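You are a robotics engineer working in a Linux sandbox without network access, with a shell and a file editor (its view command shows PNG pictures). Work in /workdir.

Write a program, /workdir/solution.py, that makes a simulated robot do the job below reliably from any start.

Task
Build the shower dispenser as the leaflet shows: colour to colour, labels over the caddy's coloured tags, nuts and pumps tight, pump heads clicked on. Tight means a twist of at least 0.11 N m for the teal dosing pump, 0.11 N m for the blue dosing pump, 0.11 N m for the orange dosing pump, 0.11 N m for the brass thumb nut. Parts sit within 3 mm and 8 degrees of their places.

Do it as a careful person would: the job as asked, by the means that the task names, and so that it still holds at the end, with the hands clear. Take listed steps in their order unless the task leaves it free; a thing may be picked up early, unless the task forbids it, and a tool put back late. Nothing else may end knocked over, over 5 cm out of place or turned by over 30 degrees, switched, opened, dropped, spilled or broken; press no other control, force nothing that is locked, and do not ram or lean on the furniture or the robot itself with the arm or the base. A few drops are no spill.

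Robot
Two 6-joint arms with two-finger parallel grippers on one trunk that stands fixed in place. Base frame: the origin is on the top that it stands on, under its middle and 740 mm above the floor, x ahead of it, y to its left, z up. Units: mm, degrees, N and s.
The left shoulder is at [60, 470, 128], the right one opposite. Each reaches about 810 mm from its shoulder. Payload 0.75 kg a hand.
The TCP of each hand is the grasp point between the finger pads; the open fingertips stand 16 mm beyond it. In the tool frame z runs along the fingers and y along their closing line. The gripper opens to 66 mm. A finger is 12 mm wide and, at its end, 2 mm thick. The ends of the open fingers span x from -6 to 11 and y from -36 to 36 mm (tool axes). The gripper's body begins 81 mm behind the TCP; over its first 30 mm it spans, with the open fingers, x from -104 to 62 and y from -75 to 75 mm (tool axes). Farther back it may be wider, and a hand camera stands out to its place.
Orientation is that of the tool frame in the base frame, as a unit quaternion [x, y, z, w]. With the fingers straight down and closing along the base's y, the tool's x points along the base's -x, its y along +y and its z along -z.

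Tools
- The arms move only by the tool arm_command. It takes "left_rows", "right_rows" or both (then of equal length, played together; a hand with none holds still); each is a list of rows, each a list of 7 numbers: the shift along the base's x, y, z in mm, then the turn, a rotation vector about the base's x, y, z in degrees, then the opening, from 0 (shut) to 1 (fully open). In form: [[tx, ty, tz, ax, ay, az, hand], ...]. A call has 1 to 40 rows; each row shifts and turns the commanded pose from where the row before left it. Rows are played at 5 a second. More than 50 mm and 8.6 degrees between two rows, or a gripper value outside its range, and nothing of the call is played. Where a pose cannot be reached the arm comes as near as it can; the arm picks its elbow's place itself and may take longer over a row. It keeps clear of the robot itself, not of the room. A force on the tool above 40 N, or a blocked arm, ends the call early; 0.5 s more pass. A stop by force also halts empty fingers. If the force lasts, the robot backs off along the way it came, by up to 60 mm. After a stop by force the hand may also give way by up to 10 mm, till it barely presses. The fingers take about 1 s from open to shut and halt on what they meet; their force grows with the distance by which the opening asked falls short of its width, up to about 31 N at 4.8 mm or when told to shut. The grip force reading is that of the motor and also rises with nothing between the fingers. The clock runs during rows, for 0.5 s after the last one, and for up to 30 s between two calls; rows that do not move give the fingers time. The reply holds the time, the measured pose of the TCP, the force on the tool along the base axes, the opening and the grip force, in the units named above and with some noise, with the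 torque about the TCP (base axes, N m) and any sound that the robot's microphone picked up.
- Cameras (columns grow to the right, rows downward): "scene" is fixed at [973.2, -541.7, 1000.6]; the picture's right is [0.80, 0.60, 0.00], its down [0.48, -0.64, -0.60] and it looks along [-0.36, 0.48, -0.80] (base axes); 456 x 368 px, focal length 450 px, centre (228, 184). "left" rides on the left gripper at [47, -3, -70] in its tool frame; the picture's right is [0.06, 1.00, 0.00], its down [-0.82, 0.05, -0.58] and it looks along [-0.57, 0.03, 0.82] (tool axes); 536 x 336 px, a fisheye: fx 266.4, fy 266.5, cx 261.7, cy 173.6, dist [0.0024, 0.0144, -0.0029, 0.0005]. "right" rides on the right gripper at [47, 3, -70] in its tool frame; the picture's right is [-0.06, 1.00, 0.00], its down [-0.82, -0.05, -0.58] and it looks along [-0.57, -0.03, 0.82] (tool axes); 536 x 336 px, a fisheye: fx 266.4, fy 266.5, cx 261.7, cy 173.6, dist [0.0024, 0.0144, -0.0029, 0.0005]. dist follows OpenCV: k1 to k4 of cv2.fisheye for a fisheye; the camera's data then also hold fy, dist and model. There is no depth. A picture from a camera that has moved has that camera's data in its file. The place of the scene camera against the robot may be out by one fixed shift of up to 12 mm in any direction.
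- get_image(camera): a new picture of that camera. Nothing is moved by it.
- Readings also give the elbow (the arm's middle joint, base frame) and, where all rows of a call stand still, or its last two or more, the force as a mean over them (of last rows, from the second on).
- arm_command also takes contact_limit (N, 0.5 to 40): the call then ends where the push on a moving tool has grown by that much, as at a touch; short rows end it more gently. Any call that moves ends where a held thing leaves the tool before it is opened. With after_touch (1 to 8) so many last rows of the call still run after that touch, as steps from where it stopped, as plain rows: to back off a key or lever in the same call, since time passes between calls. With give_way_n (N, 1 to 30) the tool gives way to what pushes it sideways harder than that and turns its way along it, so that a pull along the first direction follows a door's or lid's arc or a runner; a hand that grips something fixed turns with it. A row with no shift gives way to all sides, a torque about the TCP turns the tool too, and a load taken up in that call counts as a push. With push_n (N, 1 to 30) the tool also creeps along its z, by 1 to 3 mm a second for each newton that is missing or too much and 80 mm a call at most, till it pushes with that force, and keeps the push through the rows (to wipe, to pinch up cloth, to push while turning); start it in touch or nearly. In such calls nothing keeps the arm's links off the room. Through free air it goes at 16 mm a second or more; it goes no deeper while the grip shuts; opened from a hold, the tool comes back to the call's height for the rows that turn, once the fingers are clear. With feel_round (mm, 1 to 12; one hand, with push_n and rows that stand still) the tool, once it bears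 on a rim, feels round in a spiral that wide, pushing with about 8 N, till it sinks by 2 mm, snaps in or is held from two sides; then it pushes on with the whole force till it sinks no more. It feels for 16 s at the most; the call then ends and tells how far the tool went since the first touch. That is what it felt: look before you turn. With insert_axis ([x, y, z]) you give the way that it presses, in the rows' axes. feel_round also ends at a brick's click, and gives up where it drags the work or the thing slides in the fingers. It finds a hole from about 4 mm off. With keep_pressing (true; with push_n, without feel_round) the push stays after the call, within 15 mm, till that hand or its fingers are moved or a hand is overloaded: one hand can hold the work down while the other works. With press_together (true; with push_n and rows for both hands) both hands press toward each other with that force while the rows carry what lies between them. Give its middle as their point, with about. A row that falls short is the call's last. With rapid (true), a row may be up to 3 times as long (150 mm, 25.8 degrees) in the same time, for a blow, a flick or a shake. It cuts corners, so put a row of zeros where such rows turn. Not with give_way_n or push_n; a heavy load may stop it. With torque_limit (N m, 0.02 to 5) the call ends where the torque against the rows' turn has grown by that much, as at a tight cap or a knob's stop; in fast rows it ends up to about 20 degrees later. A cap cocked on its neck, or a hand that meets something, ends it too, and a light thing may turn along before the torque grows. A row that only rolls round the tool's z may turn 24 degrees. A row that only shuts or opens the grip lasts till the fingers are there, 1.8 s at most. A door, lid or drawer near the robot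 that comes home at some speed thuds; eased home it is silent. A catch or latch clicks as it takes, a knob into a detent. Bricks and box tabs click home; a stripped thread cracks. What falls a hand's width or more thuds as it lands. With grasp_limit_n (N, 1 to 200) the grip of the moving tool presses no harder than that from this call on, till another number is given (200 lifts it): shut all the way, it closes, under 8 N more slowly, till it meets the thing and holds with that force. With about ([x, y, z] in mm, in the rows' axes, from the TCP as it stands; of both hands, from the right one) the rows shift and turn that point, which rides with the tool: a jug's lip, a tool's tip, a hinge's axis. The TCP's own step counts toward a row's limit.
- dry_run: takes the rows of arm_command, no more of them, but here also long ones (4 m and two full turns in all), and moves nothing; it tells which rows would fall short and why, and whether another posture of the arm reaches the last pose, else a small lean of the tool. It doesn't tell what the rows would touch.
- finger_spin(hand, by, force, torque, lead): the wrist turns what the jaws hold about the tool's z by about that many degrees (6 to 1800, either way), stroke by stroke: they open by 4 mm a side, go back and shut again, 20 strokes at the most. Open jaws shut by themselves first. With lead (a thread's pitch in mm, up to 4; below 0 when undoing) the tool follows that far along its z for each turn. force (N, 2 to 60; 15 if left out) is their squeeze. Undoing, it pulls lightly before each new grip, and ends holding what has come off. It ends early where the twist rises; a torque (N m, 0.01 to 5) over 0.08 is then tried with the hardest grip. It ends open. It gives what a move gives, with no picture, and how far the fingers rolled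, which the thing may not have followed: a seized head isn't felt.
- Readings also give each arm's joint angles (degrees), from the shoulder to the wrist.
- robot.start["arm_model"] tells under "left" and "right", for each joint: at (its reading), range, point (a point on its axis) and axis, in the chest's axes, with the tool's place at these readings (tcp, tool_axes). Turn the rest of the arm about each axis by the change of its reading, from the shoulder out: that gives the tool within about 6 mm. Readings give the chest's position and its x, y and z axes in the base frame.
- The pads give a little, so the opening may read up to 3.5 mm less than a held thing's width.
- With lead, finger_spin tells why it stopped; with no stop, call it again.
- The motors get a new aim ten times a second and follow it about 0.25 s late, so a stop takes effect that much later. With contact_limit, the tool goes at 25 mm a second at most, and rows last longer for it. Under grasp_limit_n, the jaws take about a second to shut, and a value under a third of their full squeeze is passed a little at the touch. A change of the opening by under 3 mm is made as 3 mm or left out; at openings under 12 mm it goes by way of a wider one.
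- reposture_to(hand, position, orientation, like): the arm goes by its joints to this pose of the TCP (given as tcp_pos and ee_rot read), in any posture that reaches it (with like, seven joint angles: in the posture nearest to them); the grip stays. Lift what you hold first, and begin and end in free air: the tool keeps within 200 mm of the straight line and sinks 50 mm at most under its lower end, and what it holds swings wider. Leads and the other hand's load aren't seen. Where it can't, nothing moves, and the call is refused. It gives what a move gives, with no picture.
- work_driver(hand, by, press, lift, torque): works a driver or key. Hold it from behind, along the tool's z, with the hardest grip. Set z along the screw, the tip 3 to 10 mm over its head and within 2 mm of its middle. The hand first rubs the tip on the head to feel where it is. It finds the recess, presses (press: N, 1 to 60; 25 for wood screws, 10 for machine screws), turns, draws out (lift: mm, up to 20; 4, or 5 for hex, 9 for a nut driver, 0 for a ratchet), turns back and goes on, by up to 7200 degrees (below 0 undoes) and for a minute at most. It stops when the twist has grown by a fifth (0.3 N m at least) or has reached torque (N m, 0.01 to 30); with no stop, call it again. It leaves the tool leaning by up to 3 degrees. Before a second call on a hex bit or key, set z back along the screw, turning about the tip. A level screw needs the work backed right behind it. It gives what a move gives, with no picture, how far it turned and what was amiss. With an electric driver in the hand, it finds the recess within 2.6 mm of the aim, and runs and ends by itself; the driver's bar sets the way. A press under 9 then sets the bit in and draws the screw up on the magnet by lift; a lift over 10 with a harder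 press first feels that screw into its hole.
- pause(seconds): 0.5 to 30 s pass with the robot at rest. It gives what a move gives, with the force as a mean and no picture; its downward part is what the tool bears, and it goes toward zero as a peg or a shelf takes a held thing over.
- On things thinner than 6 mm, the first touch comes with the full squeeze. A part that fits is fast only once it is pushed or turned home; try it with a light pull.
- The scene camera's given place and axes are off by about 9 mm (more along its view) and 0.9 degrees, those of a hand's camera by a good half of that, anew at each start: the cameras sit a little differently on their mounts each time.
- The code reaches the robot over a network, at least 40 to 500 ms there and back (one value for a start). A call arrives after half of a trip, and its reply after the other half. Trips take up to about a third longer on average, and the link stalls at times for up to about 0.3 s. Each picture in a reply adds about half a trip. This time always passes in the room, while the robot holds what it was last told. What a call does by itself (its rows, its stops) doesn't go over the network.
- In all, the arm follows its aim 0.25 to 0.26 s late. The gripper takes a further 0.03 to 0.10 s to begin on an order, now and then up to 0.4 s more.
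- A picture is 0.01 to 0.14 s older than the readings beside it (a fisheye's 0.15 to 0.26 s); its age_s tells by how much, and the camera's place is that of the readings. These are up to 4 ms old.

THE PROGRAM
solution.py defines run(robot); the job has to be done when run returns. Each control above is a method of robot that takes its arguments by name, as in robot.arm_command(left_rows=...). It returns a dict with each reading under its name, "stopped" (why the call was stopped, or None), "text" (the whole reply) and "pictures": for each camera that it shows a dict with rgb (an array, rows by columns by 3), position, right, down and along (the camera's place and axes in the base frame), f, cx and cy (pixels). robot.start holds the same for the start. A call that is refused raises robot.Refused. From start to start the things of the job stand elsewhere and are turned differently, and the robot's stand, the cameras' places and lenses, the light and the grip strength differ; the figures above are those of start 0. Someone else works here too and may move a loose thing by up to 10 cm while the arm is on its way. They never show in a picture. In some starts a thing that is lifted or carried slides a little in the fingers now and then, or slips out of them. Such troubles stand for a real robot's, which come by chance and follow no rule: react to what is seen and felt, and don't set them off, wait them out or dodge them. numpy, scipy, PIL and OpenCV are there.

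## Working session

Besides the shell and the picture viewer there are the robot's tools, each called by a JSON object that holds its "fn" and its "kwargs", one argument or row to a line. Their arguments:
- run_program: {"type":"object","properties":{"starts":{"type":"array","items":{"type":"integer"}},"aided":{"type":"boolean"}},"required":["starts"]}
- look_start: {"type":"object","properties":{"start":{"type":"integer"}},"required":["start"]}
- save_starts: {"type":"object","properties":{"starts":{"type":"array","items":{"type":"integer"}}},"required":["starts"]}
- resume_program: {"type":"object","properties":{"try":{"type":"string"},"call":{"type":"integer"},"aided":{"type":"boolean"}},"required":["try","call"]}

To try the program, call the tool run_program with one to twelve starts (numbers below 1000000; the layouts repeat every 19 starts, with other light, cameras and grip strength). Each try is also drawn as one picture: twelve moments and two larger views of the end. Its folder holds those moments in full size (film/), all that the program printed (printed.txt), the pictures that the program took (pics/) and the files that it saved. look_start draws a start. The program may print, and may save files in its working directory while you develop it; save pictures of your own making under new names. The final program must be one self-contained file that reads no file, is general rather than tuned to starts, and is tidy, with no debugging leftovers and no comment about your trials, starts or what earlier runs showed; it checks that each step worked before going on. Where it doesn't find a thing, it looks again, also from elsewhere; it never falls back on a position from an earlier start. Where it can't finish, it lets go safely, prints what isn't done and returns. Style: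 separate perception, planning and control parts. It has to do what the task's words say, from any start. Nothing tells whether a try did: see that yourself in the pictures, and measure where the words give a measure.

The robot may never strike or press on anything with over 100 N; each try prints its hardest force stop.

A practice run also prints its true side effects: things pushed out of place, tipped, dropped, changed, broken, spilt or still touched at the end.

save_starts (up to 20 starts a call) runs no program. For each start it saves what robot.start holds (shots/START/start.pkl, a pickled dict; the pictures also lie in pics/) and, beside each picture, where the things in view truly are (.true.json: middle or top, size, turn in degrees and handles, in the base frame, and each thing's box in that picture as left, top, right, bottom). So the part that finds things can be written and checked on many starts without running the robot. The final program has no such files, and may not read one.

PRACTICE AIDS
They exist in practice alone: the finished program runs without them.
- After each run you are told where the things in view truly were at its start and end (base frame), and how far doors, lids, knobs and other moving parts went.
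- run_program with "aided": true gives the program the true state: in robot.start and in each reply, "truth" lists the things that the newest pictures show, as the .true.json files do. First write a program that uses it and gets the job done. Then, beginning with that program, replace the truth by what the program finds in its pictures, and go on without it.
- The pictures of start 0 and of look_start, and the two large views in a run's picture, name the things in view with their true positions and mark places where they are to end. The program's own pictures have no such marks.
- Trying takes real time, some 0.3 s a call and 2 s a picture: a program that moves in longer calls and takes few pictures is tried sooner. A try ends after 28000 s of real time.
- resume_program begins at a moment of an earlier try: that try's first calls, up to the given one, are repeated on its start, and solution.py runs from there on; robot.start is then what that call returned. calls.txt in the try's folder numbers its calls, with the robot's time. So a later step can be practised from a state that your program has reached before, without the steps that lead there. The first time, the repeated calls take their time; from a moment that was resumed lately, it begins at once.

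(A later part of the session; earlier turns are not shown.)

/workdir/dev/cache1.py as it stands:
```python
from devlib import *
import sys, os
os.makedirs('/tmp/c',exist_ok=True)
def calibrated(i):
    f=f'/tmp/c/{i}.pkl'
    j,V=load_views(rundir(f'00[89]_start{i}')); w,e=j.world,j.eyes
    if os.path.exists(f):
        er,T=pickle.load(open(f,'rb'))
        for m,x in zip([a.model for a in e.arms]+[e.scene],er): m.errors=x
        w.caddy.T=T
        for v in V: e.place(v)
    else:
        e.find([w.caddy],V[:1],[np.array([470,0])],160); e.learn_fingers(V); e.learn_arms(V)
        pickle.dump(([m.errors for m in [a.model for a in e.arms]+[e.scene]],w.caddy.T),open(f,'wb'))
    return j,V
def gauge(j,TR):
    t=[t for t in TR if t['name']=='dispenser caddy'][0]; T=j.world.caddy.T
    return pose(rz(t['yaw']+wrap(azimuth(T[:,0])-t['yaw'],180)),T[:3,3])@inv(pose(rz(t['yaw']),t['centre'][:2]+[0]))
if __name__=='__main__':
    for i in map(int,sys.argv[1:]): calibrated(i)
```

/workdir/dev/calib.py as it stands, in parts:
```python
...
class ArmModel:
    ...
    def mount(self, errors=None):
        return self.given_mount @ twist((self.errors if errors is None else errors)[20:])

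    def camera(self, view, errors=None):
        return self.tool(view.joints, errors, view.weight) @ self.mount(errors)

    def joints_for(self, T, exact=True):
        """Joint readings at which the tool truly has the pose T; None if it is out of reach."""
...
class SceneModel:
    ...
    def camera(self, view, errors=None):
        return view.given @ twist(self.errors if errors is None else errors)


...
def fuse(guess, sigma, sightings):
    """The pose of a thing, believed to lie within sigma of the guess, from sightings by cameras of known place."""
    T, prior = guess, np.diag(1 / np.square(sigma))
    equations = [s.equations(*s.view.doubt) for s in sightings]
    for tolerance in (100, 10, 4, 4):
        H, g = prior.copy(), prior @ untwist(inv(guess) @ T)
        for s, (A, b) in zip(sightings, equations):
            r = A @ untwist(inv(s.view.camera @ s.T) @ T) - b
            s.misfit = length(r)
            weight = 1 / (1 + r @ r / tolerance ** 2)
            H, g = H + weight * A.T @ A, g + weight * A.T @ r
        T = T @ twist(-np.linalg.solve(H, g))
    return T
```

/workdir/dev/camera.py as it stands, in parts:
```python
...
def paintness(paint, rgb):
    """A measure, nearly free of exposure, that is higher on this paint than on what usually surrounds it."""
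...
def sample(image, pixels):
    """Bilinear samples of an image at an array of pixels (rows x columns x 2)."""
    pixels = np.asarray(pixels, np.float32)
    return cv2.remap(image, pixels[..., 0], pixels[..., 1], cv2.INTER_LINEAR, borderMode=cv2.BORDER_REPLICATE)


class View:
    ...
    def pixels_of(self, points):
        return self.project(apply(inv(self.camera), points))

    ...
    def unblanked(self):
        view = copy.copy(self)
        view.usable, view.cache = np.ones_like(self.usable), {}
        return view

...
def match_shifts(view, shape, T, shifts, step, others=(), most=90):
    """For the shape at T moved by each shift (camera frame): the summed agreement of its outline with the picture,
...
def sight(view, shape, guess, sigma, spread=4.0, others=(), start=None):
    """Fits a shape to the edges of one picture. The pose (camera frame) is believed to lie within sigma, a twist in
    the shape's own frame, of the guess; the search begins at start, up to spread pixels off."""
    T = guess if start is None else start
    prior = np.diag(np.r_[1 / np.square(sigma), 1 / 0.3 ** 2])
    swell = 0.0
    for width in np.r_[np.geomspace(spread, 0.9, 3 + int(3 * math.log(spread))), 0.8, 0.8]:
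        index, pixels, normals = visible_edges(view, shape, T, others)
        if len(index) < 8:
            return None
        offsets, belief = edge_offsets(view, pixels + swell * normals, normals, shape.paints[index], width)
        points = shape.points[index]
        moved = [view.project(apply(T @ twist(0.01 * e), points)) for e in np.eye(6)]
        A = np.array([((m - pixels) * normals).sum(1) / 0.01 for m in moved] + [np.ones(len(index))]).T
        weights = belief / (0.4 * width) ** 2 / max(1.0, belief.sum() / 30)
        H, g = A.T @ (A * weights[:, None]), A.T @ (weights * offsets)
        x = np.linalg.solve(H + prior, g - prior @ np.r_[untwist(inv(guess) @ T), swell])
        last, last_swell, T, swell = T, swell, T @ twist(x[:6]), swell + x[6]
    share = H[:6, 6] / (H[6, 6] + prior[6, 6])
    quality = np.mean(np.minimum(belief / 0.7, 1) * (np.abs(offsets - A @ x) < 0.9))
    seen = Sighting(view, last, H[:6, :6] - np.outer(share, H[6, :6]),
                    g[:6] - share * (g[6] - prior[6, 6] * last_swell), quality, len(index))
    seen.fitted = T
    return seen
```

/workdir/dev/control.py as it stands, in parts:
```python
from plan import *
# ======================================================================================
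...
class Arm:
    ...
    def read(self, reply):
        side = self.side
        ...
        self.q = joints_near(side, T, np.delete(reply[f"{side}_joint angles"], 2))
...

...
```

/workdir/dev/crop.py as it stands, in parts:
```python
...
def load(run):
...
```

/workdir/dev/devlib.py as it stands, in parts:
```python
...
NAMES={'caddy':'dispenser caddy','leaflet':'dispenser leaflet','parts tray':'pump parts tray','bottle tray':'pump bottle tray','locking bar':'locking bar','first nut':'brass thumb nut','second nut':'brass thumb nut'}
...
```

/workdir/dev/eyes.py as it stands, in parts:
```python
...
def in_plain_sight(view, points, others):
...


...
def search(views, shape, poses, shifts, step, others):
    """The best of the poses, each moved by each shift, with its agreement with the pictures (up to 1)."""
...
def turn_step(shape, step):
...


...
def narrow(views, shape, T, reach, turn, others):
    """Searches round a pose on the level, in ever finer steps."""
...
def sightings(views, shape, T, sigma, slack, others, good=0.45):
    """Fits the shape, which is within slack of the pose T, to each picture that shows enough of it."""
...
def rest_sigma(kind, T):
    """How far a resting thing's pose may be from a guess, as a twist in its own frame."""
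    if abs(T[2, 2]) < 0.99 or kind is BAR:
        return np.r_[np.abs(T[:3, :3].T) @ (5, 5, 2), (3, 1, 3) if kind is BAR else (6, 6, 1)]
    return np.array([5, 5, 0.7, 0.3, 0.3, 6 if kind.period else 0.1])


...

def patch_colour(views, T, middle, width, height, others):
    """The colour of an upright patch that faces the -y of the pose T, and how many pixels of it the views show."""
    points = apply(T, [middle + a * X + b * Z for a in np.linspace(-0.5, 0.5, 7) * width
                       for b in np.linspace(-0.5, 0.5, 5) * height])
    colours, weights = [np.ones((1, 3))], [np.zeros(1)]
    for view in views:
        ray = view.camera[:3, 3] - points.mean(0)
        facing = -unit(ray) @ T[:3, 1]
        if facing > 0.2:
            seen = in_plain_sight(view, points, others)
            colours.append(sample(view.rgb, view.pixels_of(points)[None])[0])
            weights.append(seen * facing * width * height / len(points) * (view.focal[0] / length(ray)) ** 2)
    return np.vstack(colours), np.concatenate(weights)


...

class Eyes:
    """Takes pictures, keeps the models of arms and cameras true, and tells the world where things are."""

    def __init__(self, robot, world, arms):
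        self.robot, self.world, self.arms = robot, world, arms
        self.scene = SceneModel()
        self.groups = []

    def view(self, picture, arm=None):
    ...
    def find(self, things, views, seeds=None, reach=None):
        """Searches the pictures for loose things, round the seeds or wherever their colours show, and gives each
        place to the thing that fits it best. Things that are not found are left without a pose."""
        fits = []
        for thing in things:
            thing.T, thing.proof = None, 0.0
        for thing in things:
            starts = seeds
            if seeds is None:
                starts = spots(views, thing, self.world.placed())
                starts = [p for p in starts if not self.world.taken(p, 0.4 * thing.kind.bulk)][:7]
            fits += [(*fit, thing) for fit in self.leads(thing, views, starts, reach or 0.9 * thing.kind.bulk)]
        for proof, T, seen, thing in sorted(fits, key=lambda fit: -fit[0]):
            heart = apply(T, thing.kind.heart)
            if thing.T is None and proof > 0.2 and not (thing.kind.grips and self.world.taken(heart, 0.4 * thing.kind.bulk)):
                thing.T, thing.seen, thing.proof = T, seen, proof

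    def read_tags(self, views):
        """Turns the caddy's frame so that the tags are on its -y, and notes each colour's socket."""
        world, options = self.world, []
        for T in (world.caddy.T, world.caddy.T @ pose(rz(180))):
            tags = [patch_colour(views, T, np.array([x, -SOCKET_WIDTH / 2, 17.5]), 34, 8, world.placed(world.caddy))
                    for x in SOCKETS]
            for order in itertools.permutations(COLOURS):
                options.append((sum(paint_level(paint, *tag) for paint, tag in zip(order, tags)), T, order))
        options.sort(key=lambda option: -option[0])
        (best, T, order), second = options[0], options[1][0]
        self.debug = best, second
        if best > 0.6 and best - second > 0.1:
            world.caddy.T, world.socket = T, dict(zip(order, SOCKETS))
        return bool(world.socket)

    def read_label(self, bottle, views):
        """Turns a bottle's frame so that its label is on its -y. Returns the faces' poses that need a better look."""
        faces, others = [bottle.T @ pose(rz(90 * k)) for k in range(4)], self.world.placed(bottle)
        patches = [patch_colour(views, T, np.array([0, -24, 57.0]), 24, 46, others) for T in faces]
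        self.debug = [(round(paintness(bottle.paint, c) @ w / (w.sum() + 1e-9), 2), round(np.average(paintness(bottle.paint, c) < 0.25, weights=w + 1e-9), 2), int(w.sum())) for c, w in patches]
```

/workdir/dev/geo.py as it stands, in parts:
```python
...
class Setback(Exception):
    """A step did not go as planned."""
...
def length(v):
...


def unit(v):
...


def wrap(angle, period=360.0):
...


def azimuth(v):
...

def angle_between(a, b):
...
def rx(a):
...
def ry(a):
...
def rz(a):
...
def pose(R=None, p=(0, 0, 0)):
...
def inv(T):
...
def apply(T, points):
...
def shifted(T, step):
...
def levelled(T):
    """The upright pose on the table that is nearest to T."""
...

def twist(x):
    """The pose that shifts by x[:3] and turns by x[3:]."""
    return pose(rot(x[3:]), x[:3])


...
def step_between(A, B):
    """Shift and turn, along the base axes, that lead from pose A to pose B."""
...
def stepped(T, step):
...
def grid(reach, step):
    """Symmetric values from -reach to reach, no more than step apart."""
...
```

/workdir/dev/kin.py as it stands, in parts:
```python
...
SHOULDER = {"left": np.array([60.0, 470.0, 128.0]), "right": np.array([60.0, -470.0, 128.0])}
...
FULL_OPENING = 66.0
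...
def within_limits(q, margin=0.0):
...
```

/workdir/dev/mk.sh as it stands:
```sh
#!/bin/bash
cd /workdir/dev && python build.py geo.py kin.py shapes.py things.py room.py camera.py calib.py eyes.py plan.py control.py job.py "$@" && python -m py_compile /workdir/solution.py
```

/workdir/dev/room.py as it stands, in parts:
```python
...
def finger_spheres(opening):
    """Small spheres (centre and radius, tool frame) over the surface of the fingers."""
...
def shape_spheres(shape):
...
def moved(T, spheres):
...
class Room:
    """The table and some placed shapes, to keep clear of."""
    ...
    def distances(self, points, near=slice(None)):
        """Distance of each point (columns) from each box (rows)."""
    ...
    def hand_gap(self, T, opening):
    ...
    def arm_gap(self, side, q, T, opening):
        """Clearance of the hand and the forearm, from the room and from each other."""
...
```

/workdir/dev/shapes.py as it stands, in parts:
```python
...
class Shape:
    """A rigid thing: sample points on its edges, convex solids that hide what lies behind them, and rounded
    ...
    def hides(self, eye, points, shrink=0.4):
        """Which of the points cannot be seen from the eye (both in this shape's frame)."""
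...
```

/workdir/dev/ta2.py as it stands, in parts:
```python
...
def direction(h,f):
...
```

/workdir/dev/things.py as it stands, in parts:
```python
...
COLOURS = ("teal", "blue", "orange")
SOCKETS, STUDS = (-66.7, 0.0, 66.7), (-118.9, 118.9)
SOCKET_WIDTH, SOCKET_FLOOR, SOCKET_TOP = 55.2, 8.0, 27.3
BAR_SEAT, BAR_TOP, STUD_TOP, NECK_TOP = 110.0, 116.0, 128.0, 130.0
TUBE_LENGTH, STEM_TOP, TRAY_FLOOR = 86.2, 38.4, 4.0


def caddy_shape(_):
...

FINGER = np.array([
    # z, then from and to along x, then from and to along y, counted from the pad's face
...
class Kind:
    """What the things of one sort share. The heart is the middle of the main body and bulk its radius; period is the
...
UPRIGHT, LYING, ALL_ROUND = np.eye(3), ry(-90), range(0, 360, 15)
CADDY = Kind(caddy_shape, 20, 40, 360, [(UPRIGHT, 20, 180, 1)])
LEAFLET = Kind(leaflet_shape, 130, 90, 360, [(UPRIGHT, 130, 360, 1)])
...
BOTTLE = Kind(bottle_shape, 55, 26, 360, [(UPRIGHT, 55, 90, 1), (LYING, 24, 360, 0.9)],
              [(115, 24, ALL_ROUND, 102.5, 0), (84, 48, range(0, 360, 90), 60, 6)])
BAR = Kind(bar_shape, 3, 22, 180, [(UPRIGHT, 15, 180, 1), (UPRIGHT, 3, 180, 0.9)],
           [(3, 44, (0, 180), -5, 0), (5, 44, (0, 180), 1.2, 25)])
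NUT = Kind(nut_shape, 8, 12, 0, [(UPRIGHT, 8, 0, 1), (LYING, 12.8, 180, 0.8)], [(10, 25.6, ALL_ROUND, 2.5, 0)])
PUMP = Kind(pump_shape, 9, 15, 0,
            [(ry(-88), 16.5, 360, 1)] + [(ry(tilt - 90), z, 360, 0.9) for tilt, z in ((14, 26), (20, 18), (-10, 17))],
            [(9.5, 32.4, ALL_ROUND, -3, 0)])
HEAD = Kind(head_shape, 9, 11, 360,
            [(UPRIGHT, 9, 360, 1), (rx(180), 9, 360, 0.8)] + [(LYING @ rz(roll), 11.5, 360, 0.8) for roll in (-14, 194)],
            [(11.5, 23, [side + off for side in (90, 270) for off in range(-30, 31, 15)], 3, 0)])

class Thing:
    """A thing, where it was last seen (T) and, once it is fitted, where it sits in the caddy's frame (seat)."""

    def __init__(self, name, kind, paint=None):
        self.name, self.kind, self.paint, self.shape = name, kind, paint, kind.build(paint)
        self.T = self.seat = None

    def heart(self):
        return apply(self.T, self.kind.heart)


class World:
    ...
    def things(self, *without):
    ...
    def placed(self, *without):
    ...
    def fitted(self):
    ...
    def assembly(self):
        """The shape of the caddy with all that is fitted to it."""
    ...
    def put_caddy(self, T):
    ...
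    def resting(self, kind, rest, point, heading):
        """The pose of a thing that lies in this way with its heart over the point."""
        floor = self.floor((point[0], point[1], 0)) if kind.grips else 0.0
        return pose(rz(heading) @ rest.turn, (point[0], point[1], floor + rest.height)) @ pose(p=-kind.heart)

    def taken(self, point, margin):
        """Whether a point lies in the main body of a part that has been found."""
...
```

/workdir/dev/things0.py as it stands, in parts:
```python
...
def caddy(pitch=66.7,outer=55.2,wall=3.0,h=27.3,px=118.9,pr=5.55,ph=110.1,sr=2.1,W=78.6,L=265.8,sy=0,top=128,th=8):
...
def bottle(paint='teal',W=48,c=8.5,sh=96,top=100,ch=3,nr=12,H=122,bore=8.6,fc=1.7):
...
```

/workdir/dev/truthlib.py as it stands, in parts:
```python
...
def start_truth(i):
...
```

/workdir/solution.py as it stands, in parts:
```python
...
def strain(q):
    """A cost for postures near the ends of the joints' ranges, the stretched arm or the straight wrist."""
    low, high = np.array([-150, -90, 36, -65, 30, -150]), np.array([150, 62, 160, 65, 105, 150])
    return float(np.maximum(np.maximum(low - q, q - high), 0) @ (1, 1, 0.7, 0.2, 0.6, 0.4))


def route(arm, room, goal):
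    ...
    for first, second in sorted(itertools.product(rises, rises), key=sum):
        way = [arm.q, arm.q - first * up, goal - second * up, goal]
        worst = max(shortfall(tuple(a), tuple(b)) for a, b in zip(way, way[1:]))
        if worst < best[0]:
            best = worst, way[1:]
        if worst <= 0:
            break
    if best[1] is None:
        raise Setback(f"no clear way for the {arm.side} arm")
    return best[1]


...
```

View /tmp/s.png

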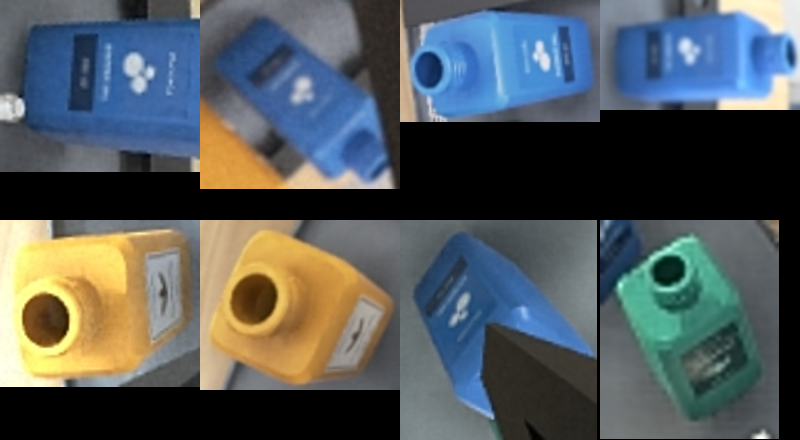

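```bash
cd /workdir/dev; export OMP_NUM_THREADS=1; cat > tp5.py <<'E'
from cache1 import *
R=[]
for i in map(int,sys.argv[2:]):
    j,V=calibrated(i); w,e=j.world,j.eyes; TR=start_truth(i)
    e.find([w.trays[1]],V,[(510,-320)],130); e.find(w.bottles,V)
    for b in w.bottles:
        t=[t for t in TR if t['name']==NAMES[b.name]][0]; b.T=b.T@pose(rz(90*round((t['yaw']-azimuth(b.T[:,0]))/90)))
        g=np.stack(np.meshgrid(np.arange(-13,13.1,1.5),[-24.],np.arange(18,92,1.5),indexing='ij'),-1)[:,0]
        for k in range(4):
            T=b.T@pose(rz(90*k)); P=apply(T,g)
            for v in V:
                ray=v.camera[:3,3]-P.mean((0,1)); facing=-unit(ray)@T[:3,1]; res=v.focal[0]/length(ray)
                if facing>0.15:
                    seen=in_plain_sight(v,P.reshape(-1,3),w.placed(b)).reshape(P.shape[:2])
                    if seen.mean()>0.3: R.append(dict(i=i,c=b.paint,k=k,facing=facing,res=res,seen=seen,rgb=sample(v.rgb,v.pixels_of(P)),scene=v.dist is None))
pickle.dump(R,open(sys.argv[1],'wb'))
E
(python tp5.py /tmp/l1.pkl 0 1 2 3 4 5 6 7 8 & python tp5.py /tmp/l2.pkl 9 10 11 12 13 14 15 16 17 18; wait)
cat > tp6.py <<'E'
from devlib import *
R=pickle.load(open('/tmp/l1.pkl','rb'))+pickle.load(open('/tmp/l2.pkl','rb'))
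def feat(r):
    m=cv2.erode(r['seen'].astype(np.uint8),np.ones((5,5),np.uint8)).astype(np.float32)
    if m.mean()<.4: return None
    L=np.log(r['rgb']+12); bl=lambda s:cv2.GaussianBlur(L*m[...,None],(0,0),s)/(cv2.GaussianBlur(m,(0,0),s)[...,None]+1e-6)
    hp=(bl(1)-bl(4))[m>0]; hp=np.abs(hp).max(1)
    p=paintness(r['c'],cv2.GaussianBlur(r['rgb'],(0,0),1))[m>0]
    return np.percentile(hp,70),np.percentile(p,15)/(np.percentile(p,92)+.02),m.mean()
for c in COLOURS:
  for lo,hi in ((0,.25),(.25,.45),(.45,9)):
    for lab in (1,0):
        F=np.array([f for r in R if r['c']==c and (r['k']==0)==lab and lo<r['facing']*r['res']<=hi and (f:=feat(r))]).reshape(-1,3)
        if len(F): print(c,lo,'label' if lab else 'plain',len(F),np.percentile(F[:,0],[0,10,50,90,100]),np.percentile(F[:,1],[0,10,50,90,100]))
E
python tp6.py
```

```text
teal 0 label 16 [0.06 0.07 0.09 0.14 0.15] [0.   0.12 0.31 0.42 0.47]
teal 0 plain 81 [0.01 0.02 0.03 0.05 0.07] [0.3  0.42 0.61 0.87 0.92]
teal 0.25 plain 140 [0.01 0.01 0.02 0.03 0.06] [0.54 0.7  0.88 0.92 0.94]
teal 0.45 plain 43 [0.01 0.01 0.01 0.02 0.03] [0.78 0.85 0.91 0.92 0.93]
blue 0 label 22 [0.05 0.06 0.09 0.12 0.21] [0.03 0.2  0.46 0.59 0.6 ]
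blue 0 plain 71 [0.01 0.01 0.03 0.04 0.06] [0.   0.36 0.66 0.87 0.92]
blue 0.25 label 10 [0.11 0.11 0.16 0.18 0.21] [0.31 0.34 0.54 0.58 0.61]
blue 0.25 plain 81 [0.01 0.01 0.02 0.03 0.07] [0.44 0.61 0.83 0.92 0.94]
blue 0.45 label 10 [0.12 0.13 0.14 0.17 0.18] [0.29 0.3  0.54 0.6  0.6 ]
blue 0.45 plain 48 [0.01 0.01 0.01 0.02 0.03] [0.73 0.85 0.91 0.93 0.94]
orange 0 label 37 [0.06 0.07 0.08 0.11 0.14] [0.   0.   0.07 0.24 0.44]
orange 0 plain 37 [0.01 0.01 0.02 0.04 0.05] [0.08 0.36 0.68 0.88 0.9 ]
orange 0.25 plain 51 [0.01 0.01 0.02 0.02 0.03] [0.12 0.69 0.88 0.9  0.92]
orange 0.45 plain 55 [0.01 0.01 0.01 0.02 0.03] [0.73 0.87 0.89 0.91 0.92]
```

```bash
cd /workdir/dev; export OMP_NUM_THREADS=1; python - <<'E'
s=open('geo.py').read()
s+='''

def spread_about(frame, sigma):
    """Covariance of a twist, where the twists along and about the axes of a frame have these spreads."""
    R, p = frame[:3, :3], frame[:3, 3]
    root = np.block([[R, np.radians(np.cross(p, R.T)).T], [np.zeros((3, 3)), R]]) * sigma
    return root @ root.T


def precision(sigma):
    """Inverse covariance, from a covariance or from six spreads."""
    return np.linalg.inv(sigma) if np.ndim(sigma) == 2 else np.diag(1 / np.square(sigma))
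'''
open('geo.py','w').write(s)
s=open('camera.py').read()
s=s.replace("""    prior = np.diag(np.r_[1 / np.square(sigma), 1 / 0.3 ** 2])
    swell = 0.0
""","""    prior, swell = np.pad(precision(sigma), (0, 1)), 0.0
    prior[6, 6] = 1 / 0.3 ** 2
""")
open('camera.py','w').write(s)
s=open('calib.py').read()
s=s.replace("T, prior = guess, np.diag(1 / np.square(sigma))","T, prior = guess, precision(sigma)")
open('calib.py','w').write(s)

s=open('eyes.py').read()
i=s.index("def patch_colour"); k=s.index("class Eyes")
s=s[:i]+'''def face_picture(view, T, middle, width, height, others):
    """An upright patch that faces the -y of the pose T, as a view shows it: its colours, where it is in plain sight,
    and the view's pixels to the millimetre across it."""
    points = apply(T, np.stack(np.meshgrid(grid(width / 2, 1.5), [0], grid(height / 2, 1.5)), -1)[0] + middle)
    ray = view.camera[:3, 3] - apply(T, middle)
    facing = -unit(ray) @ T[:3, 1]
    seen = np.zeros(points.shape[:2], bool)
    if facing > 0.15:
        seen = in_plain_sight(view, points.reshape(-1, 3), others).reshape(seen.shape)
    return sample(view.rgb, view.pixels_of(points)), seen, facing * view.focal[0] / length(ray)


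def print_evidence(colours, seen, resolution):
    """How strongly a face's picture shows print (above 0) or a plain surface (below 0)."""
    mask = cv2.erode(seen.astype(np.uint8), np.ones((5, 5), np.uint8)).astype(np.float32)
    if mask.mean() < 0.4:
        return 0.0
    fine, coarse = (cv2.GaussianBlur(np.log(colours + 12) * mask[..., None], (0, 0), s)
                    / (cv2.GaussianBlur(mask, (0, 0), s)[..., None] + 1e-6) for s in (1, 4))
    detail = np.percentile(np.abs(fine - coarse)[mask > 0].max(1), 70)
    return float(np.clip(3 * math.log(detail / 0.055 + 1e-6), -2, 2)) * min(1.0, resolution / 0.3)


'''+s[k:]
i=s.index("    def read_tags")
s=s[:i]+'''    def read_tags(self, views):
        """Turns the caddy's frame so that the tags are on its -y, and notes each colour's socket, if they show."""
        world, options = self.world, []
        for T in (world.caddy.T, world.caddy.T @ pose(rz(180))):
            levels = []
            for x in SOCKETS:
                faces = [face_picture(view, T, TAG + x * X, 34, 8, world.placed(world.caddy)) for view in views]
                colours = np.concatenate([colours[seen] for colours, seen, _ in faces])
                weights = np.concatenate([np.full(seen.sum(), resolution ** 2) for _, seen, resolution in faces])
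                levels.append({c: paintness(c, colours) @ weights / (weights.sum() + 5) for c in COLOURS})
            options += [([level[c] for level, c in zip(levels, order)], T, order) for order in itertools.permutations(COLOURS)]
        options.sort(key=lambda option: -sum(option[0]))
        levels, T, order = options[0]
        if min(levels) > 0.12 and sum(levels) - sum(options[1][0]) > 0.3:
            world.caddy.T, world.socket = T, dict(zip(order, SOCKETS))

    def read_label(self, bottle, views):
        """Turns a bottle's frame so that its label is on its -y. Returns the poses of the faces that are in doubt."""
        faces, others = [bottle.T @ pose(rz(90 * k)) for k in range(4)], self.world.placed(bottle)
        evidence = np.array([sum(print_evidence(*face_picture(view, T, LABEL, 26, 72, others)) for view in views)
                             for T in faces])
        order = np.argsort(-evidence)
        bottle.T = faces[order[0]]
        doubtful = [faces[k] for k in order if evidence[k] > evidence[order[0]] - 1.6]
        return doubtful if len(doubtful) > 1 else []

    def refit(self, thing, shape, guess, sigma, views, reach, turn):
        """The pose of a shape that has moved by no more than reach and turn from a guess; None if it does not show."""
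        others = self.world.placed(thing, *(self.world.fitted() if thing is self.world.caddy else ()))
        T, _ = narrow(views, shape, guess, reach, turn, others)
        seen = []
        for slack in (2.5, 1.0):
            seen = sightings(views, shape, T, sigma, slack, others)
            T = fuse(guess, sigma, seen)
        self.proof = search(views, shape, [T], np.zeros((1, 3)), 1.5, others)[1] if seen else 0.0
        return T if self.proof > 0.25 else None

    def check(self, thing, views, reach=8.0):
        """Whether a thing is still where it was thought to be; its pose is set to what these views show."""
        sigma = rest_sigma(thing.kind, thing.T) * (1, 1, 1, 1, 1, 1)
        turn = math.degrees(reach / thing.shape.radius) if thing.kind.period or not upright(thing.T) else 0
        T = self.refit(thing, thing.shape, thing.T, sigma, views, reach, turn)
        if T is not None:
            thing.T = T
        return T is not None

    def check_caddy(self, views):
        """Follows the caddy, with all that is fitted to it, in case it has been shifted."""
        world = self.world
        for reach in (8, 45):
            T = self.refit(world.caddy, world.assembly(), levelled(world.caddy.T), (reach, reach, 0.7, 0.2, 0.2, reach / 2),
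                           views, reach, reach / 3)
            if T is not None:
                world.put_caddy(T)
                return True
        return False

    def check_load(self, arm, view):
        """Whether the hand's camera sees its load; arm.grip is set to how the load lies in the fingers."""
        part, tool, bare = arm.load, inv(arm.model.mount()), view.unblanked()
        fingers, pads = [(view.fingers, tool)], pose(p=(PAD_MIDDLE, 0, 5))
        sigma = spread_about(inv(arm.grip) @ pads, (4, 0.5, 4, 1, 6, 1.5))
        for reach, swing in ((4.5, 6), (15, 36)):
            shifts = np.array([(a, 0, b) for a in grid(reach, 1.5) for b in grid(reach, 1.5)]) @ tool[:3, :3].T
            poses = [tool @ pads @ pose(ry(a)) @ inv(pads) @ arm.grip for a in grid(swing, turn_step(part.shape, 2))]
            matches = [match_shifts(bare, part.shape, T, shifts, 1.5, fingers) for T in poses]
            scores = np.array([total / (count + 0.1) for total, count in matches])
            k, j = np.unravel_index(scores.argmax(), scores.shape)
            seen = sight(bare, part.shape, tool @ arm.grip, sigma, 5, fingers, shifted(poses[k], shifts[j]))
            self.proof = scores.max(), seen and seen.quality
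            if seen and seen.quality > 0.55 and scores.max() > 0.25:
                arm.grip = inv(tool) @ seen.fitted
                part.T = arm.tool() @ arm.grip
                return True
        return False
'''
s=s.replace("abs(T[2, 2]) < 0.99 or","not upright(T) or").replace(" * (1, 1, 1, 1, 1, 1)","")
open('eyes.py','w').write(s)
s=open('geo.py').read()
s=s.replace('''def twist(x):''','''def upright(T):
    return abs(T[2, 2]) > 0.99


def twist(x):''')
open('geo.py','w').write(s)
s=open('things.py').read()
s=s.replace("TUBE_LENGTH, STEM_TOP, TRAY_FLOOR = 86.2, 38.4, 4.0\n","TUBE_LENGTH, STEM_TOP, TRAY_FLOOR = 86.2, 38.4, 4.0\nTAG, LABEL = np.array([0, -SOCKET_WIDTH / 2, 17.5]), np.array([0, -24, 55.0])\n")
s=s.replace("FINGER = np.array([","PAD_MIDDLE = 2.0\nFINGER = np.array([")
s=s.replace("CADDY = Kind(caddy_shape, 20, 40, 360, [(UPRIGHT, 20, 180, 1)])","CADDY = Kind(caddy_shape, 20, 40, 180, [(UPRIGHT, 20, 180, 1)], [(22, SOCKET_WIDTH, (0, 180), 11, 0)])")
s=s.replace("if kind.grips else 0.0","if kind in PART_KINDS else 0.0")
s=s.replace("\n\nclass Thing:","PART_KINDS = (BOTTLE, BAR, NUT, PUMP, HEAD)\n\n\nclass Thing:")
open('things.py','w').write(s)
s=open('eyes.py').read()
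s=s.replace("not (thing.kind.grips and self.world.taken(heart, 0.4 * thing.kind.bulk))","not (thing.kind in PART_KINDS and self.world.taken(heart, 0.4 * thing.kind.bulk))")
open('eyes.py','w').write(s)
E
grep -n "PART_KINDS" -B2 -A2 things.py | head -30
cat > plan.py <<'E'
from eyes import *
# ======================================================================================
# Planning: postures, routes and viewpoints
# ======================================================================================

NEVER = math.inf


def strain(q):
    """A cost for postures near the ends of the joints' ranges, the stretched arm or the straight wrist."""
    if q is None:
        return NEVER
    low, high = np.array([-150, -90, 42, -65, 30, -145]), np.array([150, 62, 160, 65, 105, 145])
    return float(np.maximum(np.maximum(low - q, q - high), 0) @ (1, 1, 0.7, 0.2, 0.6, 0.4))


def reach_cost(arm, T):
    q = arm.model.joints_for(T, exact=False)
    return strain(q if within_limits(q, 5) else None)


def cheapest(options, surcharge):
    """The best of some (cost, option) pairs, as (cost, detail), once surcharge(option), which is dear to work out,
    has added its (cost, detail) to them."""
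    best = NEVER, None
    for cost, option in sorted(options, key=lambda pair: pair[0]):
        if cost >= best[0]:
            break
        extra, detail = surcharge(option)
        if cost + extra < best[0]:
            best = cost + extra, detail
    return best


def rises(arm, q):
    """Ways up from a posture, as (cost, waypoints). Where the arm runs out of reach, it leans the tool outward or
    draws it in."""
    T, ways = arm.model.tool(q), [(0, [q])]
    outward = unit((T[:3, 3] - SHOULDER[arm.side]) * (1, 1, 0))
    for give in (np.r_[0, 0, 0, 3 * np.cross(outward, Z)], np.r_[-10 * outward, 0, 0, 0]):
        way, given = [q], 0
        for height in range(30, 241, 30):
            for given in range(given, 16):
                higher = arm.model.joints_for(stepped(shifted(T, height * Z), given * give), exact=False)
                if within_limits(higher, 2) and higher[2] > min(q[2], 32) - 3:
                    break
            if not within_limits(higher) or np.abs(higher - way[-1]).max() > 40:
                break
            way = way + [higher]
            if height in (30, 60, 120, 180, 240) and (given or give[3:].any()):
                ways.append((height + 4 * given, way))
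    return ways + [(100 + 9 * angle, [q, q - angle * np.eye(6)[1]]) for angle in (13, 24, 36) if q[1] - angle > -85]


def route(arm, room, goal):
    """Joint waypoints that take the arm, with its load, clear of the room to the goal."""
    def measure(q):
        T = arm.model.tool(q)
        load = room.gap(moved(T @ arm.grip, shape_spheres(arm.load.shape))) if arm.load else room.FAR
        return min(room.arm_gap(arm.side, q, T, max(arm.width, arm.opening)), load), T[:3, 3]

    ends = [measure(arm.q), measure(goal)]

    @functools.lru_cache(None)
    def shortfall(a, b):
        worst = 0.0
        for q in np.linspace(a, b, 2 + int((np.abs(np.subtract(a, b)) / (2, 2, 3, 5, 4, 8)).max())):
            gap, place = measure(q)
            worst = max(worst, min([18] + [g - 1 + 0.15 * length(place - p) for g, p in ends]) - gap)
            if worst > 10:
                return NEVER
        return worst

    def danger(way):
        worst = 0.0
        for a, b in zip(way, way[1:]):
            worst = max(worst, shortfall(tuple(a), tuple(b)) if worst < NEVER else worst)
        return 60 * worst, way[1:]

    ups, downs = rises(arm, arm.q), rises(arm, goal)
    _, way = cheapest([(c + d, up + down[::-1]) for c, up in ups for d, down in downs], danger)
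    if way is None:
        raise Setback(f"no clear way for the {arm.side} arm")
    return way


def looking_at(arm, target, distance, outward, sideways, roll, aside=0.0):
    """The tool's pose, with these leans (away from the shoulder, and across) and this roll, in which the camera
    sees a target just over the fingertips, or that many degrees to the side."""
    R = rz(azimuth(target - SHOULDER[arm.side])) @ ry(-outward) @ rx(sideways) @ ry(180) @ rz(roll)
    return pose(R, target - R @ apply(arm.model.mount(), distance * unit(ry(aside) @ (0, -0.27, 1))))


def best_stand(arm, room, options):
    """The best of some (cost, tool pose) pairs that is clear of the room, as (cost, joint angles)."""
    def crowding(T):
        q = arm.model.joints_for(T, exact=False)
        clear = within_limits(q, 5) and room.arm_gap(arm.side, q, T, FULL_OPENING) > 20
        return (0.3 * strain(q) if clear else NEVER), q

    return cheapest(options, crowding)


def viewpoint(arm, room, target, distance, outward, sideways, roll):
    """Joint angles from which the camera sees a target as nearly as may be in the wanted way; None if there are none."""
    return best_stand(arm, room, [(abs(more) + farther / 3, looking_at(arm, target, distance + farther, outward + more, sideways, roll))
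                                  for more in (0, 8, 16, 24, 34, 45, -10, -20) for farther in (0, 40, 90)])[1]


def vantage(arms, world, subject, target, direction, distance):
    """An arm and joint angles from which its camera has a free sight of a target on the subject, from about this
    direction. None if there are none."""
    room, others, best = Room(world.placed()), world.placed(subject), (NEVER, None, None)
    near = [(shape, inv(T)) for shape, T in others if length(apply(T, shape.middle) - target) < shape.radius + distance]
    points = target + 12 * np.array([X, -X, Y, -Y, Z])
    for arm in arms:
        options = []
        for posture in itertools.product((-15, 0, 15, 30, 50), range(-40, 41, 20), range(-150, 151, 30), (-35, 0, 35)):
            T = looking_at(arm, target, distance, *posture)
            eye = apply(T, arm.model.mount()[:3, 3])
            off = angle_between(eye - target, direction)
            if off < 50 and reach_cost(arm, T) < NEVER:
                hidden = sum(shape.hides(apply(back, eye), apply(back, points)).sum() for shape, back in near)
                options.append((off + 0.1 * abs(posture[3]) + 12 * hidden, T))
        best = min(best, (*best_stand(arm, room, options), arm), key=lambda option: option[0])
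    return None if best[0] == NEVER else (best[2], best[1])
E
cat > grasp.py <<'E'
from plan import *
# ======================================================================================
# Planning: grasps and places
# ======================================================================================

STAND_OFF = 55.0

# The tool's pose in the part's frame, and the part's width there.
Grasp = collections.namedtuple("Grasp", "G width")
# Who takes a part and how, the opening to come with, the shifts that draw it clear, and the pose that it is to get.
Transfer = collections.namedtuple("Transfer", "arm grasp opening way_out target")


def backed(T, distance):
    return T @ pose(p=-distance * Z)


def grasps(kind, T, floor):
    """(cost, grasp) for the ways in which the fingers can hold a part that lies at T."""
    for grip, lean in itertools.product(kind.grips, range(-90, 91, 10)):
        for heading in grip.headings:
            G = pose(rz(heading) @ ry(180 + lean), grip.height * Z) @ pose(p=-PAD_MIDDLE * X)
            tilt, roll = angle_between((T @ G)[:3, 2], -Z), math.degrees(math.asin(min(abs((T @ G)[2, 1]), 1)))
            if tilt > 75 or roll > 35:
                continue
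            back = 0.0
            for frame, lowest, opening in ((G, grip.lowest, grip.width), (T @ G, floor + 2.5, grip.width + 9)):
                fingers = moved(frame, finger_spheres(round(opening)))
                back = max(back, (lowest - (fingers[:, 2] - fingers[:, 3]).min()) / max(-frame[2, 2], 0.05))
            if back <= 11:
                cost = grip.cost + (tilt / 20) ** 2 + (lean / 25) ** 2 + (roll / 10) ** 2 + (back / 6) ** 3
                yield cost, Grasp(backed(G, back), grip.width)


def access(arm, room, T, width):
    """The cost of coming to a grasp, or leaving it, along the fingers, and the opening to do it with."""
    def tightness(opening):
        q = arm.model.joints_for(T, exact=False)
        if room.arm_gap(arm.side, q, T, opening) < 0.3:
            return NEVER, opening
        gap = min(room.hand_gap(shifted(backed(T, back), 5 * Z), opening) for back in (0, 15, 35, STAND_OFF))
        return (NEVER if gap < 2 else 3 * max(0.0, min(6.5, (opening - width) / 2 - 1) - gap)), opening

    extra = 0.5 * reach_cost(arm, backed(T, STAND_OFF))
    return cheapest([(extra + cost, min(width + margin, FULL_OPENING)) for cost, margin in ((0, 16), (6, 9))], tightness)


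def way_out(arm, room, T, grasp, shape):
    """The cost of drawing a grasped part clear of its surroundings till it can go straight up, and the shifts."""
    load = moved(inv(grasp.G), shape_spheres(shape))

    def gap(shift):
        return min(room.hand_gap(shifted(T, shift), grasp.width), room.gap(moved(shifted(T, shift), load)))

    def scraping(way):
        corners, start, gone = [np.zeros(3), *way, way[-1] + 100 * Z], gap(np.zeros(3)), 0.0
        for a, b in zip(corners, corners[1:]):
            count = 1 + int(length(b - a) / 12)
            for shift in np.linspace(a, b, count + 1)[1:]:
                gone += length(b - a) / count
                if gap(shift) < min(start + 0.15 * gone, 5) - 1:
                    return NEVER, way
        return 0.5 * max(reach_cost(arm, shifted(T, shift)) for shift in way), way

    behind = azimuth(-T[:3, 2]) if T[2, 2] > -0.98 else azimuth(SHOULDER[arm.side] - T[:3, 3])
    ways = [(0, [22 * Z])] + [(4 + far / 15 + abs(turn) / 30 + 20 / up, [up * Z, up * Z + far * rz(behind + turn) @ X])
                              for far in (35, 70, 110) for turn in (0, -40, 40, -90, 90) for up in (22, 8)]
    return cheapest(ways, scraping)


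def best_target(arm, world, part, grasp, targets, rise):
    """The cost of the best of some (cost, pose) targets for a part that is held like this and let down from that
    height, and that pose."""
    eye = inv(arm.model.mount()) @ inv(grasp.G)
    ahead = apply(eye, -rise * Z)
    blind = 5 * (abs(ahead[1]) > 0.55 * ahead[2])

    def crowding(T):
        room, tool = Room(world.placed(part) + [(part.shape, T)]), T @ grasp.G
        cost = access(arm, room, tool, grasp.width)[0]
        if cost < NEVER:
            room = Room(world.placed(part))
            gap = min(room.hand_gap(shifted(tool, up * Z), grasp.width) for up in np.linspace(10, rise, 4))
            cost += NEVER if gap < 3 else 2 * max(0.0, 10 - gap)
        return cost, T

    return cheapest([(cost + blind + reach_cost(arm, T @ grasp.G) + 0.5 * reach_cost(arm, shifted(T @ grasp.G, rise * Z)), T)
                     for cost, T in targets], crowding)


def plan_transfer(arms, world, part, targets, rise, start=None):
    """The best way to take a part from where it lies (or from start) to one of some (cost, pose) targets, as
    (cost, transfer)."""
    start = part.T if start is None else start
    around, with_part = Room(world.placed(part)), Room(world.placed(part) + [(part.shape, start)])

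    def rest_of_it(option):
        arm, grasp = option
        coming, opening = access(arm, with_part, start @ grasp.G, grasp.width)
        if coming == NEVER:
            return NEVER, None
        placing, target = best_target(arm, world, part, grasp, targets, rise)
        if placing == NEVER:
            return NEVER, None
        leaving, way = way_out(arm, around, start @ grasp.G, grasp, part.shape) if rise else (0, [])
        return coming + placing + leaving, Transfer(arm, grasp, opening, way, target)

    floor = world.floor(apply(start, part.kind.heart))
    return cheapest([(cost + reach_cost(arm, start @ grasp.G), (arm, grasp))
                     for cost, grasp in grasps(part.kind, start, floor) for arm in arms], rest_of_it)


def alike(T, period):
    """(cost, pose) for each pose that serves as well as T."""
    return [(0.0, T @ pose(rz(turn))) for turn in range(0, 360, period or 15)]


def screwing_pose(point, heading):
    return pose(rz(heading) @ ry(180), point)


def screwing_cost(arm, point):
    """The cost of holding the tool straight down at a point, and a little over it."""
    heading = azimuth(point - SHOULDER[arm.side])
    return sum(reach_cost(arm, screwing_pose(point + up * Z, heading)) for up in (0, 18))


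def footprint_gaps(T, things):
    """How far each thing is from the footprint of the caddy at T."""
    base = Shape(5)
    base.boxes = np.array([[0, 0, 0, 133, 39.5, 400, 0]])
    room = Room([(base, T)])
    return [room.distances(apply(t.T, t.shape.points)).min() for t in things]


def caddy_places(arms, world):
    """(cost, pose, parts in the way) for places of the caddy at which the arms reach straight down to every screw."""
    screws = [(x, 0, NECK_TOP + 8) for x in SOCKETS + STUDS]
    fixed = [t for t in [world.leaflet] + world.trays if t.T is not None]
    loose = [t for t in world.things(world.caddy, *fixed) if t.seat is None]
    here, yaw, places = world.caddy.T, azimuth(world.caddy.T[:, 0]), []
    parts_side = np.sign(np.mean([t.T[1, 3] for t in world.pumps + world.heads if t.T is not None]))
    square = 90 + 180 * round((yaw - 90) / 180)
    for x, y, turn in itertools.product(range(330, 451, 8), range(-64, 65, 8), (0, -8, 8, -16, 16)):
        T = pose(rz(square + turn), (x, y, 0))
        cost = sum(min(screwing_cost(arm, apply(T, screw)) for arm in arms) for screw in screws)
        if cost < NEVER:
            gaps = footprint_gaps(T, fixed)
            cost += sum(NEVER if gap < 8 else max(0, 25 - gap) for gap in gaps)
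        if cost < NEVER:
            way = [stepped(here, s * step_between(here, T)) for s in (0.33, 0.66)]
            on_the_way = np.min([footprint_gaps(P, fixed + loose) for P in way], axis=0)
            blocking = [t for t, passing, near in zip(loose, on_the_way[len(fixed):], footprint_gaps(T, loose))
                        if passing < 12 or near < 30]
            if on_the_way[:len(fixed)].min(initial=NEVER) > 6:
                cost += 12 * len(blocking) - 0.12 * parts_side * y + 0.15 * abs(square + turn - yaw)
                places.append((cost, T, blocking))
    return sorted(places, key=lambda place: place[0])
E
sed -i 's/^from plan import \*/from grasp import */' control.py; sed -i 's/plan.py control.py/plan.py grasp.py control.py/' mk.sh
cat > tw1.py <<'E'
from cache1 import *
def world(i):
    j,V=calibrated(i); w,e=j.world,j.eyes; f=f'/tmp/c/w{i}.pkl'; A=[w.caddy,w.leaflet]+w.trays+w.parts
    if os.path.exists(f):
        for t,T in zip(A,pickle.load(open(f,'rb'))): t.T=T
    else:
        e.find([w.leaflet],V,[(190,0)],160); e.find([w.trays[0]],V,[(510,320)],130); e.find([w.trays[1]],V,[(510,-320)],130)
        e.find(w.bottles,V); e.find([w.bar],V,[(510,-400)],110); e.find(w.pumps+w.heads+w.nuts,V)
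        print(i,[len(e.read_label(b,V)) for b in w.bottles],[round(wrap(azimuth(b.T[:,0])-[t for t in start_truth(i) if t['name']==NAMES[b.name]][0]['yaw'])) for b in w.bottles]); e.read_tags(V); print('  ',w.socket)
        pickle.dump([t.T for t in A],open(f,'wb'))
    return j,V
if __name__=='__main__':
    for i in map(int,sys.argv[1:]): world(i)
E
(python tw1.py 0 1 2 3 4 5 6 7 8 > /tmp/a.txt 2>&1 & python tw1.py 9 10 11 12 13 14 15 16 17 18 >/tmp/b.txt 2>&1; wait); cat /tmp/a.txt /tmp/b.txt | paste - - | cut -c1-90
```

```text
158-            [(UPRIGHT, 9, 360, 1), (rx(180), 9, 360, 0.8)] + [(LYING @ rz(roll), 11.5, 360, 0.8) for roll in (-14, 194)],
159-            [(11.5, 23, [side + off for side in (90, 270) for off in range(-30, 31, 15)], 3, 0)])
160:PART_KINDS = (BOTTLE, BAR, NUT, PUMP, HEAD)
161-
162-
--
213-    def resting(self, kind, rest, point, heading):
214-        """The pose of a thing that lies in this way with its heart over the point."""
215:        floor = self.floor((point[0], point[1], 0)) if kind in PART_KINDS else 0.0
216-        return pose(rz(heading) @ rest.turn, (point[0], point[1], floor + rest.height)) @ pose(p=-kind.heart)
217-
0 [0, 0, 0] [0, -1, -2]	   {'teal': -66.7, 'blue': 0.0, 'orange': 66.7}
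1 [0, 0, 0] [0, 0, 0]	   {}
2 [0, 2, 2] [1, -179, 0]	   {}
3 [2, 2, 2] [0, 0, -1]	   {}
4 [2, 0, 2] [0, 0, -1]	   {}
5 [0, 0, 2] [0, 0, 0]	   {}
6 [3, 2, 0] [0, -1, 0]	   {'teal': -66.7, 'blue': 0.0, 'orange': 66.7}
7 [0, 0, 0] [0, 0, 0]	   {'teal': -66.7, 'blue': 0.0, 'orange': 66.7}
8 [0, 2, 2] [0, 0, 0]	   {}
9 [2, 2, 2] [0, 0, -1]	   {}
10 [0, 0, 2] [0, -1, -1]	   {}
11 [0, 0, 2] [0, -1, -1]	   {}
12 [2, 2, 2] [1, 1, 0]	   {}
13 [0, 0, 0] [0, 0, 0]	   {'teal': -66.7, 'blue': 0.0, 'orange': 66.7}
14 [0, 0, 2] [0, 0, 0]	   {}
15 [0, 0, 2] [0, 0, -1]	   {}
16 [0, 0, 2] [0, 0, 0]	   {'teal': -66.7, 'blue': 0.0, 'orange': 66.7}
17 [0, 0, 0] [0, 1, -1]	   {'teal': -66.7, 'blue': 0.0, 'orange': 66.7}
18 [2, 0, 0] [0, 0, 0]	   {'teal': -66.7, 'blue': 0.0, 'orange': 66.7}
```

```bash
cd /workdir/dev; export OMP_NUM_THREADS=1; cat > tg1.py <<'E'
from tw1 import *
def desc(c,t,t0):
    if t is None: return f'NONE({time.time()-t0:.0f}s)'
    G=t.grasp.G; lean=angle_between(G[:3,2],-Z)*np.sign(G[2,0]+1e-9)
    return f'{t.arm.side[0]}{c:.0f}/{lean:.0f}'+('*' if len(t.way_out)>1 else '')+('n' if t.opening-t.grasp.width<10 else '')+(f'({time.time()-t0:.0f}s)' if time.time()-t0>5 else '')
for i in map(int,sys.argv[1:]):
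    j,V=world(i); w=j.world; arms=list(j.arms.values()); t0=time.time()
    if w.caddy.T[1,0]<0: w.caddy.T=w.caddy.T@pose(rz(180))
    P=caddy_places(arms,w); c,T,bl=P[0]; out=f'{i} {c:.0f} {T[:2,3]} {azimuth(T[:,0]):.0f} {[b.name for b in bl]} {time.time()-t0:.0f}s'; t0=time.time()
    for b in bl: b.T=shifted(b.T,(0,0,0))
    out+=' C:'+desc(*plan_transfer(arms,w,w.caddy,[(0,T)],0),t0); w.put_caddy(T)
    seats=[(b,(x,0,8),40) for b,x in zip(w.bottles,SOCKETS)]+[(w.bar,(0,0,110),35)]+[(n,(x,0,124),30) for n,x in zip(w.nuts,STUDS)]+[(b,(x,0,124),100) for b,x in zip(w.pumps,SOCKETS)]+[(b,(x,0,146),35) for b,x in zip(w.heads,SOCKETS)]
    for p,seat,rise in seats:
        t0=time.time(); out+=' '+(p.name[0].upper() if p in (w.bar,w.nuts[0],w.pumps[0],w.heads[0]) and 0 else '')+desc(*plan_transfer(arms,w,p,alike(T@pose(p=seat),p.kind.period),rise),t0)
        if p in (w.bottles[2],w.bar,w.nuts[1],w.pumps[2]): out+=' |'
        p.seat=np.array(seat)-(8*Z if p.kind in (NUT,PUMP) else 0); w.put_caddy(T)
    print(out,flush=True)
E
(python tg1.py 0 1 2 3 4 5 6 7 8 > /tmp/a.txt 2>&1 & python tg1.py 9 10 11 12 13 14 15 16 17 18 >/tmp/b.txt 2>&1; wait); cat /tmp/a.txt /tmp/b.txt
```

```text
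0 -4 [370.  40.] 82 [] 2s C:l3/-20 r2/20 r4/20 r13/-40 | r13/-20 | l9/30 l3/0 | l20/60 NONE(0s) NONE(0s) | NONE(0s) l6/20 l3/0
1 -0 [386.  40.] 74 [] 2s C:r5/-20 r1/10 r4/30 r13/-40 | r13/-20 | l9/30 l3/0 | l32/-60 l21/40 NONE(0s) | NONE(0s) l3/10 NONE(0s)
2 8 [378. -32.] 98 [] 2s C:r3/-20 r1/10 r1/10 r2/20 | r10/10 | NONE(0s) l3/0 | NONE(0s) NONE(0s) NONE(0s) | NONE(0s) NONE(0s) NONE(0s)
3 -5 [362.  40.] 90 [] 2s C:r3/-20 r2/10 r2/20 r10/30 | r11/20 | l9/30 l3/0 | l31/-60 NONE(0s) l45/-70* | NONE(0s) l3/10 l3/0
4 -5 [338.  40.] 90 [] 2s C:r5/-20 r1/10 r2/20 r5/30 | r11/20 | l21/-20* l3/0 | l20/60 l23/50n NONE(0s) | NONE(0s) NONE(0s) l3/0
5 -3 [370.  32.] 90 [] 2s C:l9/-20 r2/20 r2/20 r10/40 | r13/-20 | l10/30 l3/0 | l15/60 NONE(0s) NONE(0s) | NONE(0s) l8/30 l11/40
6 6 [362. -48.] 106 [] 2s C:r3/-20 r0/0 r0/0 r2/20 | r8/0 | NONE(0s) l3/0 | NONE(0s) NONE(0s) l52/-70 | NONE(0s) NONE(0s) l9/-10n
7 9 [386. -32.] 98 [] 2s C:l3/-20 r2/20 r1/10 r2/20 | r10/10 | NONE(0s) l3/0 | l43/-50n NONE(0s) l29/60 | NONE(0s) l14/20 NONE(0s)
8 -4 [370.  40.] 82 [] 2s C:r3/-20 r2/20 r4/20 r13/-40 | r13/-20 | l8/30 l3/0 | NONE(0s) l16/60 l23/50n | NONE(0s) l18/40 l3/0
9 -1 [362.  40.] 90 [] 2s C:r5/-20 r2/20 r2/20 r8/40 | r13/-20 | NONE(0s) l3/0 | l29/-60 NONE(0s) NONE(0s) | NONE(0s) l3/10 NONE(0s)
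10 2 [346. -16.] 90 [] 2s C:r12/-20 r1/10 r1/10 r4/20 | r10/-10 | l12/40 l3/0 | l26/60* l31/60 NONE(0s) | NONE(0s) NONE(0s) l12/30
11 -1 [370.  32.] 82 [] 2s C:r3/-20 r1/10 r2/20 r7/40 | r13/-20 | l10/30 l3/0 | NONE(0s) NONE(0s) l20/60 | NONE(0s) l19/30n l9/0n
12 3 [346. -16.] 90 [] 2s C:r3/-20 r1/10 r1/10 r2/20 | r10/10 | l11/40 l13/0* | l16/60 l19/20 l40/-60* | NONE(0s) l5/20 l3/0
13 -3 [370.  32.] 90 [] 2s C:r3/-20 r1/10 r2/20 r10/30 | r11/20 | l10/30 l3/0 | l15/60 NONE(0s) l28/-60 | NONE(0s) l3/10 l3/0
14 17 [338. -40.] 90 ['orange pump'] 2s C:r2/-10 r2/10 r0/0 r2/20 | r8/0 | l20/40 l3/0 | NONE(0s) NONE(0s) NONE(0s) | NONE(0s) NONE(0s) l11/0
15 -3 [354.  32.] 98 [] 2s C:r3/-20 r1/10 r2/20 r7/30 | r11/20 | l12/40 l3/0 | l15/60 l27/50* NONE(0s) | NONE(0s) l14/30 l3/0
16 5 [362. -24.] 90 [] 2s C:r3/-10 r1/10 r1/10 r2/20 | r10/10 | l20/40 l3/0 | NONE(0s) NONE(0s) l26/40n | NONE(0s) NONE(0s) NONE(0s)
17 -4 [370.  40.] 90 [] 2s C:r3/-20 r1/10 r2/20 r13/-40 | r11/20 | l9/30 l3/0 | NONE(0s) l19/60 NONE(0s) | NONE(0s) l3/10 l11/0
18 7 [346. -48.] 90 [] 2s C:r3/-20 r1/10 r0/0 r2/20 | r9/0 | l44/40n l4/10 | l34/-50* l30/-50 NONE(0s) | NONE(0s) NONE(0s) NONE(0s)
```

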